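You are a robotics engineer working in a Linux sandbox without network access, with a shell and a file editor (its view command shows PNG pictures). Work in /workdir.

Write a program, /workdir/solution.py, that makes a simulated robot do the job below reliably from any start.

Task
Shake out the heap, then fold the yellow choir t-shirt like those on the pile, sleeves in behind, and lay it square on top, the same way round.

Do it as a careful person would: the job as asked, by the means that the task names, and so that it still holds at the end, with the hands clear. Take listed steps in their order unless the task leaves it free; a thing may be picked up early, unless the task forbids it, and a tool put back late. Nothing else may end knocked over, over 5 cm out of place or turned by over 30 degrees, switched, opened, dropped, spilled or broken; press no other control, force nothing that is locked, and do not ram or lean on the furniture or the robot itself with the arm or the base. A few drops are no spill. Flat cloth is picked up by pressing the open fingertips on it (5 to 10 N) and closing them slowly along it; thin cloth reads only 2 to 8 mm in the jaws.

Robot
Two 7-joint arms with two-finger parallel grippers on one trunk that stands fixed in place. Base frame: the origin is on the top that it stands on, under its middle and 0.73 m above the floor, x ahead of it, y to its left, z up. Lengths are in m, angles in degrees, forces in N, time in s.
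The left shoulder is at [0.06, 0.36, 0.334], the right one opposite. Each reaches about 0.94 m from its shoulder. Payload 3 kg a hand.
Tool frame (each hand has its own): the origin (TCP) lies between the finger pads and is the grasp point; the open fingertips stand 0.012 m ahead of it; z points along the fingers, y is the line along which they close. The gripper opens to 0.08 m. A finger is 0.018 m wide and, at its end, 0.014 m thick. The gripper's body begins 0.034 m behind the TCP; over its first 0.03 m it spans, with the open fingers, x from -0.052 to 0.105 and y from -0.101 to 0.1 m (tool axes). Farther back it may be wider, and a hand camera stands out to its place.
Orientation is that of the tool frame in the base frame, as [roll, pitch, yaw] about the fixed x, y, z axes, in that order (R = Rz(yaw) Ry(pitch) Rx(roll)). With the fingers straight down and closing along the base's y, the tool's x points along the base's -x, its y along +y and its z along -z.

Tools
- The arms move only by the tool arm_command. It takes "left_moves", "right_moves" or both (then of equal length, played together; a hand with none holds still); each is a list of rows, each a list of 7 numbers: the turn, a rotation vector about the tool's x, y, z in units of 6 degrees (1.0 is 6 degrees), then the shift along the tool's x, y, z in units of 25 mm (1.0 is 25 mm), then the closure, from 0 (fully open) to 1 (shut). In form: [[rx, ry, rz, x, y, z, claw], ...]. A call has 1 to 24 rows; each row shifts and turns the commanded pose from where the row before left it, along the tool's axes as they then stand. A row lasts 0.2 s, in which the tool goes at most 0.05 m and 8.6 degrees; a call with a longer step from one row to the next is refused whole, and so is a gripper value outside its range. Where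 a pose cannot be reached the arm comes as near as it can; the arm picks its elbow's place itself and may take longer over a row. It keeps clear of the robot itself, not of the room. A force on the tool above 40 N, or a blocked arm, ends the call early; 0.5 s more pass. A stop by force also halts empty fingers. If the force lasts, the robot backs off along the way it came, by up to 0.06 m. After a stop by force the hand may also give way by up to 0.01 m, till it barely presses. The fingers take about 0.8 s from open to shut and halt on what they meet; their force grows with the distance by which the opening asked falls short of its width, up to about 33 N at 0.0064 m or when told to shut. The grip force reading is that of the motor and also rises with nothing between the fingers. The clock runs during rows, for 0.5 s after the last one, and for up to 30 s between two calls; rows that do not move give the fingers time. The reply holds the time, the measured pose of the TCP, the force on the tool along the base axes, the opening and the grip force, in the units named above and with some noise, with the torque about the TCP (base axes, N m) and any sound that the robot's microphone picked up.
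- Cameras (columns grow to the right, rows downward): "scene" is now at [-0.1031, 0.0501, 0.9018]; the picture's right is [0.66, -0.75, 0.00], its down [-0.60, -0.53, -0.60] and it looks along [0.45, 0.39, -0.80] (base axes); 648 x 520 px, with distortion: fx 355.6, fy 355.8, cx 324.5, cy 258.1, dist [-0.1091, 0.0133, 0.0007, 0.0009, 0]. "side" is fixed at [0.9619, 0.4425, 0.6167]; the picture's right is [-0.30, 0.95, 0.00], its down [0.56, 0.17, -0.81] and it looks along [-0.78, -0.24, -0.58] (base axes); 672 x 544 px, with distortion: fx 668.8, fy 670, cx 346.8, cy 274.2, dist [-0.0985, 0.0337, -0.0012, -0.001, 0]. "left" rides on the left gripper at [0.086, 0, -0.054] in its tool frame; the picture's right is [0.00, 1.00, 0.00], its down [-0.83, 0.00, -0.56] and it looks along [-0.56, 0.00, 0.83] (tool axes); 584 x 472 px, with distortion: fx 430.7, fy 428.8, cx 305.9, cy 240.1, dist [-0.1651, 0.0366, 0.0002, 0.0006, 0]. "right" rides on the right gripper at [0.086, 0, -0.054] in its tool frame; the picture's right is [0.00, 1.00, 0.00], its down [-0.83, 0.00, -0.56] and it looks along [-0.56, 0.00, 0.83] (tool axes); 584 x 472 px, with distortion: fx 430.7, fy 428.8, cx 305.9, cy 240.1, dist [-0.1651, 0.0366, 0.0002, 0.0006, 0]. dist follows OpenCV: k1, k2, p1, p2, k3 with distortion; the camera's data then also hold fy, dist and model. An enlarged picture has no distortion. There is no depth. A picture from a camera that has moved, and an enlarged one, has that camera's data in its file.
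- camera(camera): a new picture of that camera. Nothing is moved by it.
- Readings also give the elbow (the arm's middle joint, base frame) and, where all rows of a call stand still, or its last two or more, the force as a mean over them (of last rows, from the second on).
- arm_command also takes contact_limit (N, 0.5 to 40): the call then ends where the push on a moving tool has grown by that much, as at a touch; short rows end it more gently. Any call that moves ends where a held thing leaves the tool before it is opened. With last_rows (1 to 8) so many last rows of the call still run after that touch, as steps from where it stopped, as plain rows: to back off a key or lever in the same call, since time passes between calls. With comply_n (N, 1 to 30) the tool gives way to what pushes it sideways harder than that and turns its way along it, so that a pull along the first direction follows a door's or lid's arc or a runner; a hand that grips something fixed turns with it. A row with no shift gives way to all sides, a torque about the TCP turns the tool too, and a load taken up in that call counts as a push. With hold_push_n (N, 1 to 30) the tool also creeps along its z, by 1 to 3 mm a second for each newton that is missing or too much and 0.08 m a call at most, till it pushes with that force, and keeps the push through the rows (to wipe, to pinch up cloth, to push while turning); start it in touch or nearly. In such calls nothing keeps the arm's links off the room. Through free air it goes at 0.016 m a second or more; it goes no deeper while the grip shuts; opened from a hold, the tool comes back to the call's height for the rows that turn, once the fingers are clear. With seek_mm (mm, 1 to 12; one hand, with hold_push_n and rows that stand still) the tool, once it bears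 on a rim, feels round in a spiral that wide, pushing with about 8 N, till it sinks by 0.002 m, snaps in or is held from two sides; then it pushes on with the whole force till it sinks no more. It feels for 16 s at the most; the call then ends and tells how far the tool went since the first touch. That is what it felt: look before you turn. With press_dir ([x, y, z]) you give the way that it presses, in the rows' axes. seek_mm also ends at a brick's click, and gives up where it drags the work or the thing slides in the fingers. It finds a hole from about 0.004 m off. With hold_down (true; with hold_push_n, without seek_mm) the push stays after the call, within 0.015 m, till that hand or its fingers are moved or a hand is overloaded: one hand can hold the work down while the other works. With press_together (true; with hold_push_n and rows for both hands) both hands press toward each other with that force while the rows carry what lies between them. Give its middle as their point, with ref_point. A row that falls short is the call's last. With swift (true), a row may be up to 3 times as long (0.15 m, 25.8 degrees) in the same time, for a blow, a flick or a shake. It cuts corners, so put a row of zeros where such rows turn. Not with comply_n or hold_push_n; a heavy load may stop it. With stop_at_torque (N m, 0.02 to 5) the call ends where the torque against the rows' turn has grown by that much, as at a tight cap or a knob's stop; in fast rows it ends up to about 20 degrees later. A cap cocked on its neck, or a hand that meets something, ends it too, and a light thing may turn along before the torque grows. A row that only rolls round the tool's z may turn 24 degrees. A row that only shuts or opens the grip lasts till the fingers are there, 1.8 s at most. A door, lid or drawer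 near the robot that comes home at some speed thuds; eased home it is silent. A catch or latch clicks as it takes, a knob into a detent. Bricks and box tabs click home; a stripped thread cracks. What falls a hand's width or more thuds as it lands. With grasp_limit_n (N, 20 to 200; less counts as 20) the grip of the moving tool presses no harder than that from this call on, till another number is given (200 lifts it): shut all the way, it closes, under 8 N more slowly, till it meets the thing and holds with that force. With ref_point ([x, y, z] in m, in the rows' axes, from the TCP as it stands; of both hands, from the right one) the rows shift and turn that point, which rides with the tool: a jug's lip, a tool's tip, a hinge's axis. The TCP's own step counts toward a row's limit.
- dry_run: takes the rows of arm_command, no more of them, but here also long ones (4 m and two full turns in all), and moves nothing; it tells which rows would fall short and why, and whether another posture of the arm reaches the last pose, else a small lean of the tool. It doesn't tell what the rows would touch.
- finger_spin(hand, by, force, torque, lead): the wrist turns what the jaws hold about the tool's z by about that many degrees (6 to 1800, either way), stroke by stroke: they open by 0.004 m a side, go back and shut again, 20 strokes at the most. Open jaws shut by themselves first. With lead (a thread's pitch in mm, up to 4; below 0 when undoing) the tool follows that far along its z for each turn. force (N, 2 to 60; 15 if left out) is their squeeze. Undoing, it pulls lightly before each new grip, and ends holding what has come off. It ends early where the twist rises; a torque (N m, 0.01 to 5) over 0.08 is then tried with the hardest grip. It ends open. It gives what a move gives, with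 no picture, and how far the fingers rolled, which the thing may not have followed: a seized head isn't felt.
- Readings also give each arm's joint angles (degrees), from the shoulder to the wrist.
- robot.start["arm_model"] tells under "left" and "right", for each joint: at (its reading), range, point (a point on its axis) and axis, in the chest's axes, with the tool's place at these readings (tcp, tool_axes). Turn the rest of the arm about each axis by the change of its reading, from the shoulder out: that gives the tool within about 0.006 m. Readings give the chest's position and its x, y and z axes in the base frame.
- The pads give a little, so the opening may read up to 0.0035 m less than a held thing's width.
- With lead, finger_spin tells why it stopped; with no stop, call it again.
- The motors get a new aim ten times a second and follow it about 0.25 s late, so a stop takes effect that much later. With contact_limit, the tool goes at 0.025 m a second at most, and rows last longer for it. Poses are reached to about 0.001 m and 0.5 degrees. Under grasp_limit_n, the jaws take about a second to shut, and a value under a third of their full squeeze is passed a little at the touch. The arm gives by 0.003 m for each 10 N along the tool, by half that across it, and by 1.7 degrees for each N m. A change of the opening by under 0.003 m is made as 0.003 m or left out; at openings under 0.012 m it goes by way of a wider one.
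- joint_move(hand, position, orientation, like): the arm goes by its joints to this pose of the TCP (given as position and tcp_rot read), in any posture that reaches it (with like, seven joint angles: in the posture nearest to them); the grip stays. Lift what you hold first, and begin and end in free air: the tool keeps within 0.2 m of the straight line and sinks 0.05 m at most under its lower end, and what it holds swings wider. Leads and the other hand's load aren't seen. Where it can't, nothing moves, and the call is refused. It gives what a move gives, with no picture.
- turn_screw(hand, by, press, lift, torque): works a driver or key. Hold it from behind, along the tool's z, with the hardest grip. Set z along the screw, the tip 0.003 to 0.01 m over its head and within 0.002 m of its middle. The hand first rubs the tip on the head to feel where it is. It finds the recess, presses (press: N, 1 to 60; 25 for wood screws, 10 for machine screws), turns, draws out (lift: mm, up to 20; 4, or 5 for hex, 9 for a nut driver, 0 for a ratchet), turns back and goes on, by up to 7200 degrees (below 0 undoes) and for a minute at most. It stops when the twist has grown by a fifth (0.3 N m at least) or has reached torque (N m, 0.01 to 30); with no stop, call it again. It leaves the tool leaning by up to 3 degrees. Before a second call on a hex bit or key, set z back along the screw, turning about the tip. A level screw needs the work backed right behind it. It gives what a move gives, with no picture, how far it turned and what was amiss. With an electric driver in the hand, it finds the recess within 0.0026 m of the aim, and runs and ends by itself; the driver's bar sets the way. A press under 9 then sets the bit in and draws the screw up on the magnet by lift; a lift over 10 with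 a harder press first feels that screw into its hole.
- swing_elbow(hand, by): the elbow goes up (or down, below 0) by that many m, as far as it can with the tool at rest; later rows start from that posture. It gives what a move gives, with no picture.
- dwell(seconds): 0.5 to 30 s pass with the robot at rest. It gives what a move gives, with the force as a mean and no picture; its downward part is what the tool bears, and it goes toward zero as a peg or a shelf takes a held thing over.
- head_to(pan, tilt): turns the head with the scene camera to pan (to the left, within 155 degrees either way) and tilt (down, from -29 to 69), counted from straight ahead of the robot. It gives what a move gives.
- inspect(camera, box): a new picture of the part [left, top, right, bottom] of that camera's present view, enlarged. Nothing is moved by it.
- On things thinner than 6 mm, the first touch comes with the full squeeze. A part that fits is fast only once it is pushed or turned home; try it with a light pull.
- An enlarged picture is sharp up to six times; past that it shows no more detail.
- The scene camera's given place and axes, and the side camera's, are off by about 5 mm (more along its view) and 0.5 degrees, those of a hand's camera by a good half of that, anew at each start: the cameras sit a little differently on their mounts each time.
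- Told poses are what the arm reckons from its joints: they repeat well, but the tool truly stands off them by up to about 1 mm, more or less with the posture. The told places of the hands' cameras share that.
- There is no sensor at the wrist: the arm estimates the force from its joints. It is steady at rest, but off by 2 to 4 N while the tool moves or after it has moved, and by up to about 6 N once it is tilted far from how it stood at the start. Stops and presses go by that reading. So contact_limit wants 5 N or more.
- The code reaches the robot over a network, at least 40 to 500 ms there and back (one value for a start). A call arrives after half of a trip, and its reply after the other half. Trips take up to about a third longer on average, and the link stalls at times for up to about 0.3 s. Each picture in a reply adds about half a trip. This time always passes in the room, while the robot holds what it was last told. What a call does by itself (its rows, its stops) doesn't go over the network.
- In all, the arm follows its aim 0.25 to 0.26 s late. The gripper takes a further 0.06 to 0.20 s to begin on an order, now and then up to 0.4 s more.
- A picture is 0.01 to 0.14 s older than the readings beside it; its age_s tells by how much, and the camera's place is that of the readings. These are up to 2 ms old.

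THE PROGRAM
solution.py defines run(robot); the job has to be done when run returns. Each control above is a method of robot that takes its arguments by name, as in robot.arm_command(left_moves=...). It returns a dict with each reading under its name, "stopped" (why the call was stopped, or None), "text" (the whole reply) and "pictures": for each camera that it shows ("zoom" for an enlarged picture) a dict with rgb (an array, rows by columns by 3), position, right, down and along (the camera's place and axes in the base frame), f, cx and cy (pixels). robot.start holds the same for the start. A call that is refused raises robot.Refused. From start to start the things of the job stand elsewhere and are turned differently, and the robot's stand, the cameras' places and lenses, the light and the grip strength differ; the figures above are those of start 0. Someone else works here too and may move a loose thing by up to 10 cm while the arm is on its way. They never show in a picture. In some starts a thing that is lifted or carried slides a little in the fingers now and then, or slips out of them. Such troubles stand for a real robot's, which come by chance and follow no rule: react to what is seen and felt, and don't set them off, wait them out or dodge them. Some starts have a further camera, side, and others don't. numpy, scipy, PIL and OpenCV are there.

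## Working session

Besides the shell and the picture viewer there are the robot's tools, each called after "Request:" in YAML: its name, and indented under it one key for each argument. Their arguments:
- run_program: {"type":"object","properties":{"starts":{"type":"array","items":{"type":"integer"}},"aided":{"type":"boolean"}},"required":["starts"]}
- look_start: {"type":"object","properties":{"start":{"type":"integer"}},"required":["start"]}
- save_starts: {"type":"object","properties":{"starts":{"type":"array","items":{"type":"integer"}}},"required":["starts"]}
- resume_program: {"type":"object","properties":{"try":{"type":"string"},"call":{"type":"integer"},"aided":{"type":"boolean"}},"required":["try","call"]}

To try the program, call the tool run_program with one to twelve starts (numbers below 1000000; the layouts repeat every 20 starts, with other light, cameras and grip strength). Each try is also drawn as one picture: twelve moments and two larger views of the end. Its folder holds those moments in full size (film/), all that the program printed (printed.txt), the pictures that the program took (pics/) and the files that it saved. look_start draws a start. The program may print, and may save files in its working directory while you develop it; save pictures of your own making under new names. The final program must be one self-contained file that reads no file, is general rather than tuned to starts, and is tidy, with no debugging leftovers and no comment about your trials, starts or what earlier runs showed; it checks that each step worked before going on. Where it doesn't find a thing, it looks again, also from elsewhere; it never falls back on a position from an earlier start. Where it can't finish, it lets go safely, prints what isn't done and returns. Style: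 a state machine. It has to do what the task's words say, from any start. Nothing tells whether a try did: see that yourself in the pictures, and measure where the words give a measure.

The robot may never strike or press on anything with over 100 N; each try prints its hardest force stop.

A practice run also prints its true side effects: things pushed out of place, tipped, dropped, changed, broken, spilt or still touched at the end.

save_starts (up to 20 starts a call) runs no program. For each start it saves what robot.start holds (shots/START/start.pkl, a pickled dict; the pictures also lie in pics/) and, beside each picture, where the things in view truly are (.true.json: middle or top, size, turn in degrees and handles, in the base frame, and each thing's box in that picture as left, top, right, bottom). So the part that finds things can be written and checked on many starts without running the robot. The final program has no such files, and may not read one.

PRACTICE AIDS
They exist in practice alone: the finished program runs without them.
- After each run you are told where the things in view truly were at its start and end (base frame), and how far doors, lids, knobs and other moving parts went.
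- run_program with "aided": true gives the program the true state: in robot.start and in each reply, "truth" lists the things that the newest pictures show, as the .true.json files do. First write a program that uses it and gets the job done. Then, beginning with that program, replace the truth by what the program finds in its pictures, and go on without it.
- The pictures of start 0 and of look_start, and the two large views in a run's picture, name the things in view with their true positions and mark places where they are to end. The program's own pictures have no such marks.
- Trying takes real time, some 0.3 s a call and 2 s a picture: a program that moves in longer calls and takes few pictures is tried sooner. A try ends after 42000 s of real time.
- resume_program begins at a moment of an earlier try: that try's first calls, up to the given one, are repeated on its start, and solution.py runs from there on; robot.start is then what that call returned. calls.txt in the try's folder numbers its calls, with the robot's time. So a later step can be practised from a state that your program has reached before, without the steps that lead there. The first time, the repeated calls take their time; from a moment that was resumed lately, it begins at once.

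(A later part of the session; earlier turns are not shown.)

```bash
cd /workdir; sed -n 1,640p solution.py
```

```text
"""Shake out a heaped t-shirt, fold it like those on the pile and lay it square on top.

The lowest point of a hanging shirt is one of its corners. The hands pass the shirt from corner to
corner and shake it until its shoulders show, then shake it by the shoulders or by one side and lay
it out flat, print up. They fold the lower half under the upper one, take it up along one side fold,
so that this side hangs behind, and lay it on the pile in an S, which puts the other one behind too.

Places on a shirt are (u, v): u across from its middle line, v along it from the top of the collar.
"""

from contextlib import suppress
from typing import NamedTuple

import cv2
import numpy as np
from scipy.ndimage import binary_fill_holes
from scipy.spatial.transform import Rotation

LEFT, RIGHT = HANDS = ("left", "right")
SHOULDER_OF = {LEFT: np.array([0.06, 0.36]), RIGHT: np.array([0.06, -0.36])}
YAW_MIDDLE = {LEFT: -90.0, RIGHT: 90.0}
REST_TWIST = {LEFT: -15.0, RIGHT: -25.0}  # an upper arm twists the other way as it swings inward
UPPER_ARM, FOREARM = 0.3266, 0.3928
FINGERS_DOWN = Rotation.from_euler("y", 180, degrees=True)
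FULL_GAP = 0.08
LAYER = 0.0019  # gap of the jaws for each pinched layer
THINNEST = 0.4 * LAYER
TOUCH_Z = 0.017  # the open fingertips are about to touch flat cloth
HOVER_Z = 0.11
STIFF_WITHIN = 0.46  # this near its shoulder, an arm is too stiff to hold a push on thin cloth
LEFT_REACH_Y = -0.2  # farther right, the left arm would meet the parked right one
TIME_LIMIT = 1800.0

CELL = 0.002
WORK_HEAD = (0, 56)
WORK_BOX = [225, 195, 540, 447]
WORK_AREA = ((0.06, -0.58), (0.62, 0.20))
WHOLE_TABLE = ((0.0, -0.60), (0.64, 0.88))

FLAT_ANGLE = -80.0
PILE_TOP = 0.048
PILE_HALF = np.array([0.0945, 0.1145])
NOTES_V = 0.149
HEM_V = 0.438
FOLD_V = 0.228
SIDE_U = 0.157
FOLD_U = 0.085
SHOULDER_HOLD = np.array([0.128, 0.053])
HEM_HOLD = np.array([0.147, 0.429])
SLEEVE_ROOT = np.array([0.178, 0.13])
SEAM, DEEP_FOLD = 4.8, 12.0  # contrast of a line on the shirt to the cloth's grain
HEAP_AREA = 0.007


class Trouble(Exception):
    """A step did not work out."""


class Overload(Trouble):
    """A move was stopped."""


# ---------------------------------------------------------------- geometry


def norm(vector):
    return np.linalg.norm(vector, axis=-1)


def unit(vector):
    return np.asarray(vector, float) / max(norm(vector), 1e-9)


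def heading(vector):
    return float(np.degrees(np.arctan2(vector[1], vector[0])))


def wrapped(angle, middle=0.0, period=360.0):
    return (angle - middle + period / 2) % period - period / 2 + middle


class Frame:
    """A place and direction on the table; `along` runs from a shirt's collar to its hem."""

    def __init__(self, origin, angle):
        self.origin = np.array(origin[:2], float)
        self.angle = wrapped(float(angle))
        self.along = np.array([np.cos(np.radians(angle)), np.sin(np.radians(angle))])
        self.across = np.array([-self.along[1], self.along[0]])
        self.axes = np.array([self.across, self.along])

    def at(self, places):
        return self.origin + np.asarray(places) @ self.axes

    def local(self, points):
        return (np.asarray(points)[..., :2] - self.origin) @ self.axes.T


class Outline:
    """A symmetric shape, given by its half: points within it, and on the firm part of its rim."""

    def __init__(self, half, firm_within=(1.0, 1.0)):
        half = np.array(half)
        self.ring = np.vstack([half, half[-2::-1] * [-1, 1]])
        rim, normals = [], []
        for start, end in zip(self.ring, self.ring[1:]):
            count = max(1, round(norm(end - start) / 0.01))
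            rim += [start + (end - start) * (k + 0.5) / count for k in range(count)]
            normals += [unit(end - start)[::-1] * [1, -1]] * count
        firm = (np.abs(rim) < firm_within).all(1)
        self.rim, self.normals = np.array(rim)[firm], np.array(normals)[firm]
        self.middle = (self.ring.min(0) + self.ring.max(0)) / 2
        grid = self.middle + np.mgrid[-12:13, -12:13].reshape(2, -1).T * 0.025
        self.inside = grid[self.depth(grid) > 0]

    def depth(self, places):
        """How far the places lie within the shape."""
        ring = self.ring.astype(np.float32)
        return np.array([cv2.pointPolygonTest(ring, tuple(map(float, p)), True) for p in places])


COLLAR = [(0, 0.016), (0.03, 0.011), (0.051, 0)]
SLEEVE = [(0.247, 0.11), (0.203, 0.194), (0.160, 0.178)]
SHIRT = Outline([*COLLAR, (0.135, 0.045), *SLEEVE, (SIDE_U, HEM_V), (0, HEM_V)])
YOKE = Outline([*COLLAR, (0.135, 0.045), (0.135, 0.2), (0, 0.2)], (0.134, 0.1))
FOLDED = Outline([(0, -0.103), (0.03, -0.105), (0.05, -0.112), (0.065, -0.095), (0.089, -0.084),
                  (0.089, 0.1), (0.08, 0.109), (0, 0.109)])


# ---------------------------------------------------------------- seeing


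def project(picture, points):
    """Columns and rows at which a picture shows the points; -1 where it cannot."""
    offset = np.float32(points - np.asarray(picture["position"]))
    x, y, depth = (offset @ np.float32(picture[axis]) for axis in ("right", "down", "along"))
    x, y = x / np.maximum(depth, 0.01), y / np.maximum(depth, 0.01)
    r2 = x * x + y * y
    if picture.get("dist") is not None:
        k1, k2, p1, p2, k3 = picture["dist"]
        radial = 1 + r2 * (k1 + r2 * (k2 + r2 * k3))
        x, y = (x * radial + 2 * p1 * x * y + p2 * (r2 + 2 * x * x),
                y * radial + 2 * p2 * x * y + p1 * (r2 + 2 * y * y))
    columns = picture["f"] * x + picture["cx"]
    rows = picture.get("fy", picture["f"]) * y + picture["cy"]
    return [np.float32(np.where((depth > 0.01) & (r2 < 2.2), v, -1)) for v in (columns, rows)]


def classify(picture, points):
    """Which of the points look like yellow cloth and green table, and how red they are."""
    image = cv2.GaussianBlur(picture["rgb"].astype(np.float32), (0, 0), 0.8)
    r, g, b = cv2.split(cv2.remap(image, *project(picture, points), cv2.INTER_LINEAR))
    warm = (g - b) / (r + g + b + 2)
    yellow = (warm > 0.18) & (r > 0.95 * g) & (g > 0.66 * r) & (r > 20)
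    green = (g > 1.08 * r + 1) & (g > 1.08 * b) & (g > 12)
    return yellow, green, (r + 12) / (g + 12) * (r > 60)


def morph(mask, operation, size):
    kernel = cv2.getStructuringElement(cv2.MORPH_ELLIPSE, (size, size))
    return cv2.morphologyEx(mask.astype(np.uint8), operation, kernel) > 0


def pieces(mask, least):
    """The connected parts of a mask with at least that area, largest first."""
    _, labels, stats, _ = cv2.connectedComponentsWithStats(mask.astype(np.uint8))
    areas = stats[1:, cv2.CC_STAT_AREA] * CELL ** 2
    return [labels == k + 1 for k in np.argsort(-areas) if areas[k] >= least]


class View:
    """A picture laid onto a level plane: where it shows cloth, bare table and red print."""

    def __init__(self, picture, area, height=0.003, shift=(0.0, 0.0)):
        self.picture, self.height, self.shift = picture, height, shift
        self.corner = np.array(area[0])
        size = np.round((area[1] - self.corner) / CELL).astype(int) + 1
        self.points = self.corner + CELL * np.moveaxis(np.indices(size), 0, -1)
        cloth, self.bare, redness = classify(
            picture, np.dstack([self.points - shift, np.full(size, height)]))
        cloth = morph(cloth, cv2.MORPH_OPEN, 3)
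        self.cloth = binary_fill_holes(morph(cloth, cv2.MORPH_CLOSE, 7)) & ~self.bare
        usual = np.percentile(redness[cloth], 70) if cloth.any() else np.inf
        self.red = (redness > 1.13 * usual) & morph(self.cloth, cv2.MORPH_ERODE, 7)

    def forget(self, part):
        self.cloth, self.bare, self.red = (m & ~part for m in (self.cloth, self.bare, self.red))

    def leave_out(self, pile, margin):
        self.forget((np.abs(pile.local(self.points)) < PILE_HALF + margin).all(-1))

    def keep_largest(self, least=0.002):
        """Keeps the largest piece of cloth alone and tells whether there is one."""
        found = pieces(self.cloth, least)
        self.cloth = found[0] if found else np.zeros_like(self.cloth)
        self.red &= self.cloth
        return bool(found)

    @property
    def area(self):
        return self.cloth.sum() * CELL ** 2

    @property
    def middle(self):
        return self.points[self.cloth].mean(0)

    @property
    def sign(self):
        return np.float32(self.cloth) - np.float32(self.bare)

    def read(self, layer, points):
        index = np.round((np.asarray(points) - self.corner) / CELL).astype(int)
        return layer[tuple(np.moveaxis(index.clip(0, np.array(layer.shape) - 1), -1, 0))]

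    def edge(self, point, outward, span=0.03):
        """Where the cloth ends on the line through a point; the point itself if it does not."""
        line = point + np.outer(np.arange(-span, span, CELL / 2), outward)
        on = np.flatnonzero(self.read(self.cloth, line))
        return line[on[-1]] if len(on) and on[-1] < len(line) - 1 else point

    def tip(self, outward, near=None, radius=0.05):
        """The cloth's outermost point in a direction, and the way from there into the cloth."""
        cloth = self.points[self.cloth]
        among = cloth if near is None else cloth[norm(cloth - near) < radius]
        if len(among) < 20:
            raise Trouble("there is no corner to take")
        reach = among @ outward
        tip = among[reach > reach.max() - 0.003].mean(0)
        tip = among[np.argmin(norm(among - tip))]
        return tip, unit(cloth[norm(cloth - tip) < 0.05].mean(0) - tip)

    def match(self, outline, frame, band=0.009):
        """For each point of the rim: 1 where the cloth ends there, about 0 where it does not."""
        inner, outer = (self.read(self.sign, frame.at(outline.rim + side * band * outline.normals))
                        for side in (-1, 1))
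        return (inner - outer) / 2

    def seam(self, frame, side):
        """How much a seam, as of a sleeve, stands out of the grain on one side of the chest."""
        places = np.moveaxis(np.mgrid[58:104, 48:222], 0, -1) * (0.001 * side, 0.001)
        points = np.dstack([frame.at(places) - self.shift, np.full(places.shape[:2], self.height)])
        patch = cv2.remap(self.picture["rgb"], *project(self.picture, points), cv2.INTER_CUBIC)
        shade = np.log(patch[..., :2].sum(-1, dtype=np.float32) + 10)
        responses = []
        for angle in range(0, 180, 10):
            across, along = Frame((0, 0), angle).local(np.mgrid[-14:15, -14:15].T).T
            wide, thin = (np.exp(-(along / 7) ** 2 / 2 - (across / s) ** 2 / 2) for s in (2.2, 1.3))
            responses.append(cv2.filter2D(shade, -1, wide / wide.sum() - thin / thin.sum()))
        lines = np.max(responses, 0)[12:-12, 12:-12]
        return float(np.median(lines.max(1)) / np.median(lines))

    def fit(self, outline, middle, angle, turn, slide):
        """The frame in which an outline best covers the cloth and follows its edges."""
        pad = int((slide + 0.42) / CELL)
        sign = np.pad(self.sign, pad)
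        cover = np.pad(np.float32(self.cloth), pad).ravel()
        strides = np.array([sign.shape[1], 1])

        def index(offsets):
            return np.round(offsets / CELL).astype(np.int32) @ strides

        def search(field, band, middle, angles, shifts, thin):
            rim, normals = outline.rim[::thin] - outline.middle, outline.normals[::thin]
            starts = index(middle + shifts - self.corner + pad * CELL)[:, None]
            best = []
            for angle in angles:
                axes = Frame((0, 0), angle).axes
                inner, outer = (field.take(starts + index((rim + side * band * normals) @ axes),
                                           mode="clip").sum(1) for side in (-1, 1))
                covered = cover.take(starts + index((outline.inside - outline.middle) @ axes),
                                     mode="clip").sum(1)
                score = (inner - outer) * 0.005 * thin + covered * 0.005
                best.append((score.max(), angle, middle + shifts[score.argmax()]))
            return best

        def grid(step, count):
            return np.mgrid[-count:count + 1, -count:count + 1].reshape(2, -1).T * step

        coarse, medium, fine = (cv2.GaussianBlur(sign, (0, 0), s).ravel() for s in (3, 2, 1.2))
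        rough = search(coarse, 0.014, np.asarray(middle), angle + np.arange(-turn, turn + 1, 5),
                       grid(0.012, round(slide / 0.012)), 2)
        polished = []
        for _, angle, middle in sorted(rough, key=lambda entry: -entry[0])[:8]:
            for field, band, twist, step in ((medium, 0.008, 1.5, 0.004),
                                             (fine, 0.005, 0.5, 0.002)):
                score, angle, middle = max(
                    search(field, band, middle, angle + twist * np.arange(-2, 3), grid(step, 2), 1),
                    key=lambda entry: entry[0])
            polished.append((score, angle, middle))
        _, angle, middle = max(polished, key=lambda entry: entry[0])
        return Frame(Frame(middle, angle).at(-outline.middle), angle)

    def offset_to(self, close_up, span):
        """The shift that lays this view onto a close-up, and the share in which they then agree."""
        steps = round(span / CELL)
        size = np.array(close_up.cloth.shape) + 2 * steps
        around = close_up.corner + CELL * (np.moveaxis(np.indices(size), 0, -1) - steps)
        wide, near = self.read(self.sign, around), close_up.sign
        agree = cv2.matchTemplate(wide, near, cv2.TM_CCORR)
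        known = cv2.matchTemplate(np.abs(wide), np.abs(near), cv2.TM_CCORR)
        if known[steps, steps] < 0.2 * near.size:
            return np.zeros(2), 1.0
        share = 0.5 + 0.5 * agree / np.maximum(known, 1)
        shifts = CELL * (steps - np.moveaxis(np.indices(share.shape), 0, -1))
        best = np.unravel_index(np.argmax(share - 0.8 * norm(shifts)), share.shape)
        return shifts[best], float(share[best])


def find_pile(view, middle, angle, turn, slide):
    """The pile's frame, from its middle, and the share of its rim that is seen there."""
    view.bare = ~view.cloth
    pile = view.fit(FOLDED, middle, angle, turn, slide)
    return pile, float(view.match(FOLDED, pile).mean())


def print_place(view, frame, half):
    """Where the red print lies within a box about the frame's origin, or None."""
    red = frame.local(view.points[view.red])
    red = red[(np.abs(red) < half).all(1)]
    return red.mean(0) if len(red) >= 15 else None


# ---------------------------------------------------------------- moving


class Pace(NamedTuple):
    step: float
    turn: float


SLOW, STEADY, BRISK, SWIFT = Pace(0.026, 6), Pace(0.046, 8), Pace(0.075, 14), Pace(0.11, 22)


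class Spot(NamedTuple):
    """A hand's pose: `lean` is the way and angle by which its wrist leans from upright."""
    point: np.ndarray
    yaw: float
    lean: np.ndarray
    gap: float


def to(place=None, z=None, **changes):
    """The changes that make a hand's next Spot."""
    if place is not None:
        changes["point"] = np.array([place[0], place[1], z], float)
    if "lean" in changes:
        changes["lean"] = np.array(changes["lean"], float)
    return changes


def bow(hand, point):
    """The lean that keeps the wrist clear of its own shoulder, and adds reach far from it."""
    out = point[:2] - SHOULDER_OF[hand]
    stretch = np.hypot(norm(out), 1.1 * max(point[2] - 0.1, 0))
    near = np.interp(norm(out), [0.12, 0.19, 0.335], [47, 33, 0])
    return unit(out) * (near - np.interp(stretch, [0.76, 0.99], [0, 50]))


def levelled(hand, place, yaw, lean=(0.0, 0.0)):
    """The lean with which both fingertips meet the table together."""
    closing = Frame((0, 0), yaw).across
    return lean - closing * ((lean + bow(hand, np.r_[place, 0])) @ closing)


def rotations(hand, spots):
    leans = np.array([s.lean + bow(hand, s.point) for s in spots])
    tilts = Rotation.from_rotvec(np.radians(leans) @ [[0, 1, 0], [-1, 0, 0]])
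    return tilts * Rotation.from_euler("z", [[s.yaw] for s in spots], degrees=True) * FINGERS_DOWN


def posture(hand, spot, twist):
    """Joint angles that about reach a spot, with the elbow over the arm."""
    out = spot.point[:2] - SHOULDER_OF[hand]
    lean = np.radians((spot.lean + bow(hand, spot.point)) @ unit(out))
    wrist = (norm(out) + 0.21 * np.sin(lean) - 0.088 * np.cos(lean),
             spot.point[2] + 0.21 * np.cos(lean) + 0.088 * np.sin(lean) - 0.334)
    span = min(norm(wrist), 0.71)
    at_shoulder, at_wrist = (np.degrees(np.arccos((span ** 2 + a ** 2 - b ** 2) / (2 * a * span)))
                             for a, b in ((UPPER_ARM, FOREARM), (FOREARM, UPPER_ARM)))
    shoulder, elbow = 75.4 - heading(wrist) - at_shoulder, 26.8 + at_shoulder + at_wrist
    side = 1 if hand == RIGHT else -1
    return [side * heading(out) - twist, shoulder, twist, elbow, 0.0,
            180 - shoulder - elbow - np.degrees(lean), side * (heading(out) - spot.yaw)]


def rows_through(hand, spots):
    """The rows of arm_command that lead from the first spot through the others."""
    turned = rotations(hand, spots)
    back = turned[:-1].inv()
    shifts = back.apply(np.diff([s.point for s in spots], axis=0))
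    claws = np.clip([1 - s.gap / FULL_GAP for s in spots[1:]], 0, 1)
    return np.c_[np.degrees((back * turned[1:]).as_rotvec()) / 6, shifts / 0.025, claws]


def between(start, goal, count):
    return [Spot(*(a + (b - a) * k / count for a, b in zip(start, goal))) for k in range(count + 1)]


class Arms:
    """Both arms, moved through Spots; raises Trouble where they stop, fall short or lose cloth."""

    def __init__(self, robot):
        self.robot = robot
        self.reading = robot.start
        self.spot = {hand: self.measured(hand, self.gap(hand)) for hand in HANDS}
        self.holding = {hand for hand in HANDS if THINNEST < self.gap(hand) < 0.015}
        for hand in self.holding:
            self.spot[hand] = self.spot[hand]._replace(gap=0.0)

    def gap(self, hand):
        return self.reading[f"{hand}_finger_gap"]

    def point(self, hand):
        return self.spot[hand].point

    def twist(self, hand):
        return self.reading[f"{hand}_joint angles"][2]

    def elbow_out(self, hand):
        return abs(self.twist(hand)) > 60

    def measured(self, hand, gap):
        point = np.array(self.reading[f"{hand}_position"], float)
        turned = Rotation.from_euler("xyz", self.reading[f"{hand}_tcp_rot"], degrees=True)
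        up = turned.apply([0, 0, -1])
        lean = unit(up[:2]) * np.degrees(np.arccos(np.clip(up[2], -1, 1)))
        upright = Rotation.from_rotvec(np.radians([lean[1], -lean[0], 0])) * turned
        yaw = wrapped(heading(upright.apply([-1, 0, 0])), YAW_MIDDLE[hand])
        return Spot(point, yaw, lean - bow(hand, point), gap)

    def play(self, paths, **options):
        """Plays one row for each spot of the paths, which are equally long."""
        for first in range(0, len(next(iter(paths.values()))), 24):
            part = {hand: path[first:first + 24] for hand, path in paths.items()}
            moves = {f"{hand}_moves": rows_through(hand, [self.spot[hand], *path]).tolist()
                     for hand, path in part.items()}
            self.reading = self.robot.arm_command(**moves, **options)
            stopped = self.reading["stopped"]
            for hand, path in part.items():
                self.spot[hand] = self.measured(hand, path[-1].gap)
            lost = {hand for hand in self.holding if self.gap(hand) < THINNEST}
            self.holding -= lost
            if lost:
                raise Trouble("the shirt slipped out of the fingers")
            if stopped and "contact_limit" not in options:
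                raise Overload(stopped)
            if not stopped and any(norm(self.point(hand) - path[-1].point) > 0.02
                                   for hand, path in part.items()):
                raise Trouble("an arm fell short")

    def move(self, pace=STEADY, left=(), right=(), **options):
        """Leads the hands through their waypoints, which they reach in step."""
        ways = {hand: list(way) for hand, way in zip(HANDS, (left, right)) if way}
        paths = {hand: [self.spot[hand]] for hand in ways}
        for k in range(max(map(len, ways.values()))):
            goals = {hand: paths[hand][-1]._replace(**(way[k] if k < len(way) else {}))
                     for hand, way in ways.items()}
            count = 1
            while True:
                legs = {hand: between(paths[hand][-1], goals[hand], count) for hand in ways}
                rows = np.vstack([rows_through(hand, leg) for hand, leg in legs.items()])
                excess = max(norm(rows[:, :3]).max() * 6 / pace.turn,
                             norm(rows[:, 3:6]).max() * 0.025 / pace.step)
                if excess <= 1:
                    break
                count = max(count + 1, int(count * excess))
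            for hand, leg in legs.items():
                paths[hand] += leg[1:]
        if pace.step > STEADY.step:
            options["swift"] = True
        self.play({hand: path[1:] for hand, path in paths.items()}, **options)

    def jiggle(self, gaps, **options):
        """Sets each hand's gaps row by row; a slight rocking keeps the rows at their pace."""
        paths = {}
        for hand, steps in gaps.items():
            spot = self.spot[hand]
            rock = np.r_[Frame((0, 0), spot.yaw).along, 0] * 0.0012
            paths[hand] = [spot._replace(point=spot.point + rock * ((k + 1) % 2), gap=gap)
                           for k, gap in enumerate(steps)]
        self.play(paths, **options)

    def feel_down(self, sent_to):
        """Sinks the hands in small steps from the heights they were sent to, until each lags."""
        step = np.array([0, 0, 0.0013])
        aims = {hand: self.point(hand) for hand, z in sent_to.items()
                if self.point(hand)[2] < z + 0.0015}
        for _ in range(3):
            if aims:
                self.move(**{hand: [{"point": self.point(hand) - step}] for hand in aims})
            aims = {hand: aim - step for hand, aim in aims.items()
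                    if self.point(hand)[2] < (aim - step)[2] + 0.0011}

    def shake(self, times, hands=()):
        dips = [0.09, 0.09, 0, 0] * times
        self.play({hand: [self.spot[hand]._replace(point=self.point(hand) - [0, 0, dip])
                          for dip in dips] for hand in hands or self.holding}, swift=True)

    def let_go(self, hands, gap=0.035):
        self.holding -= set(hands)
        self.jiggle({hand: [max(gap, self.spot[hand].gap)] * 2 for hand in hands})

    def transfer(self, hand, changes, twist=0.0):
        """Takes an empty hand somewhere by its joints, which keeps its elbow off the furniture."""
        goal = self.spot[hand]._replace(**changes)
        try:
            self.reading = self.robot.joint_move(
                hand=hand, position=goal.point.tolist(), like=posture(hand, goal, twist),
                orientation=rotations(hand, [goal])[0].as_euler("xyz", degrees=True).tolist())
            self.spot[hand] = self.measured(hand, goal.gap)
        except self.robot.Refused:
            pass
        if norm(self.point(hand) - goal.point) > 0.01:
            self.move(**{hand: [changes]})

    def untwist(self, hand, twist):
        if abs(self.twist(hand) - twist) > 22:
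            self.transfer(hand, {}, twist)

    def park(self, hands=HANDS):
        """Takes empty hands up and out of the way."""
        rest = {LEFT: to((0.44, 0.27), 0.28, yaw=-90, lean=(0, 0)),
                RIGHT: to((0.42, -0.55), 0.25, yaw=90, lean=(0, 0))}
        hands = [hand for hand in hands if norm(self.point(hand) - rest[hand]["point"]) > 0.02]
        low = {hand: [to(self.point(hand), 0.17)] for hand in hands
               if self.point(hand)[2] < (0.07 if self.elbow_out(hand) else 0.145)}
        if low:
            self.move(BRISK, **low)
        for hand in hands:
            self.transfer(hand, rest[hand], REST_TWIST[hand])


# ---------------------------------------------------------------- the job


class Pinch(NamedTuple):
    """Where and how to pinch; after a catch no thicker than `least`, it moves on `inward`."""
    place: np.ndarray
    yaw: float
    inward: np.ndarray
    gap: float = 0.034
    least: float = THINNEST
    lean: tuple = (0.0, 0.0)
    twist: float = 0.0
    corner: bool = False


def closing_along(direction, near):
    return wrapped(heading(direction) - 90, near, 180)


def corner_pinch(hand, tip, inward):
    """Near the shoulder the wrist has to lean outward, so the fingers close across that way."""
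    out = tip - SHOULDER_OF[hand]
    twist = min(0.55 * heading(out), 28) if hand == RIGHT else 0.0
    if norm(out) < 0.29:
        return Pinch(tip + 0.013 * inward, heading(out), inward, twist=twist, corner=True)
    return Pinch(tip + 0.009 * inward, closing_along(inward, 0.75 * YAW_MIDDLE[hand]), inward,
                 twist=twist, corner=True)


def parting(line):
    """How far each wrist leans along the line from the right hand to the left, to keep apart."""
    return (np.interp(line, [-15, 50, 120, 160], [20, 0, 0, 15]),
            np.interp(line, [-15, 15, 120, 160], [-12, 0, 0, -15]))


class Job:
    """The state machine: each state is a method that returns the next one, or None at the end."""

    def __init__(self, robot):
        self.robot = robot
        self.arms = Arms(robot)
        self.head = None
        self.errors = []  # of the scene camera on the table, as the hands' cameras saw them
        self.shift = np.zeros(2)
        self.view = None
        self.pile = None
        self.table_edge = None
        self.shirt = None
        self.holds = {}  # (u, v) of each hand's hold
        self.print_up = False
        self.lays = 0  # since the shirt last hung from one hand
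        self.misses = 0  # troubles since the last good pinch
        self.snagged = None  # the open hand from which the shirt still hangs
        self.done = False

    @property
    def time_left(self):
        return self.robot.start["time_s"] + TIME_LIMIT - self.arms.reading["time_s"]

    def run(self):
        state, troubles = self.survey, 0
        while state and self.time_left > 0 and troubles < 25:
            try:
                state = self.step(state)
            except (Trouble, self.robot.Refused) as trouble:
                print(f"Trouble: {trouble}")
                state, troubles = self.recover, troubles + 1
        if not self.done:
            self.give_up()

    def step(self, state):
        """Announces a state and runs it."""
        print(f"{self.arms.reading['time_s']:.0f} s: {state.__name__}")
        return state()

    # ---- looking

    def picture(self, camera):
        return self.robot.camera(camera=camera)["pictures"][camera]

    def turn_head(self, pan, tilt):
        if self.head != (pan, tilt):
            self.robot.head_to(pan=pan, tilt=tilt)
            self.head = (pan, tilt)

    def look(self, height=0.003):
        """Views the work area; tells whether the shirt is in it."""
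        self.turn_head(*WORK_HEAD)
        picture = self.robot.inspect(camera="scene", box=WORK_BOX)["pictures"]["zoom"]
        self.view = View(picture, WORK_AREA, height, self.shift)
        columns = self.view.bare.any(0)
        ends = self.view.points[-1 - self.view.bare[::-1].argmax(0), 0, 0][columns]
        if len(ends) > 100:
            self.table_edge = float(np.percentile(ends, 80))
        self.view.bare |= (self.view.points[..., 0] > self.table_edge - 0.006) & ~self.view.cloth
        self.view.leave_out(self.pile, (0.018, 0.04))
        if not self.view.keep_largest():
            return False
        for hand in set(HANDS) - self.arms.holding:
            below = np.linspace(self.arms.point(hand), np.r_[self.view.middle, 0], 40)[None, 3:16]
            if classify(picture, below)[0].mean() > 0.4:
                self.snagged = hand
                raise Trouble("the shirt still hangs on an open finger")
        return True

    def search_views(self):
        """Pictures of the whole table from ever other places."""
        for pan, place in ((40, (0.42, 0.62)), (40, (0.52, 0.0)), (0, (0.44, 0.3)), (-40, None)):
```

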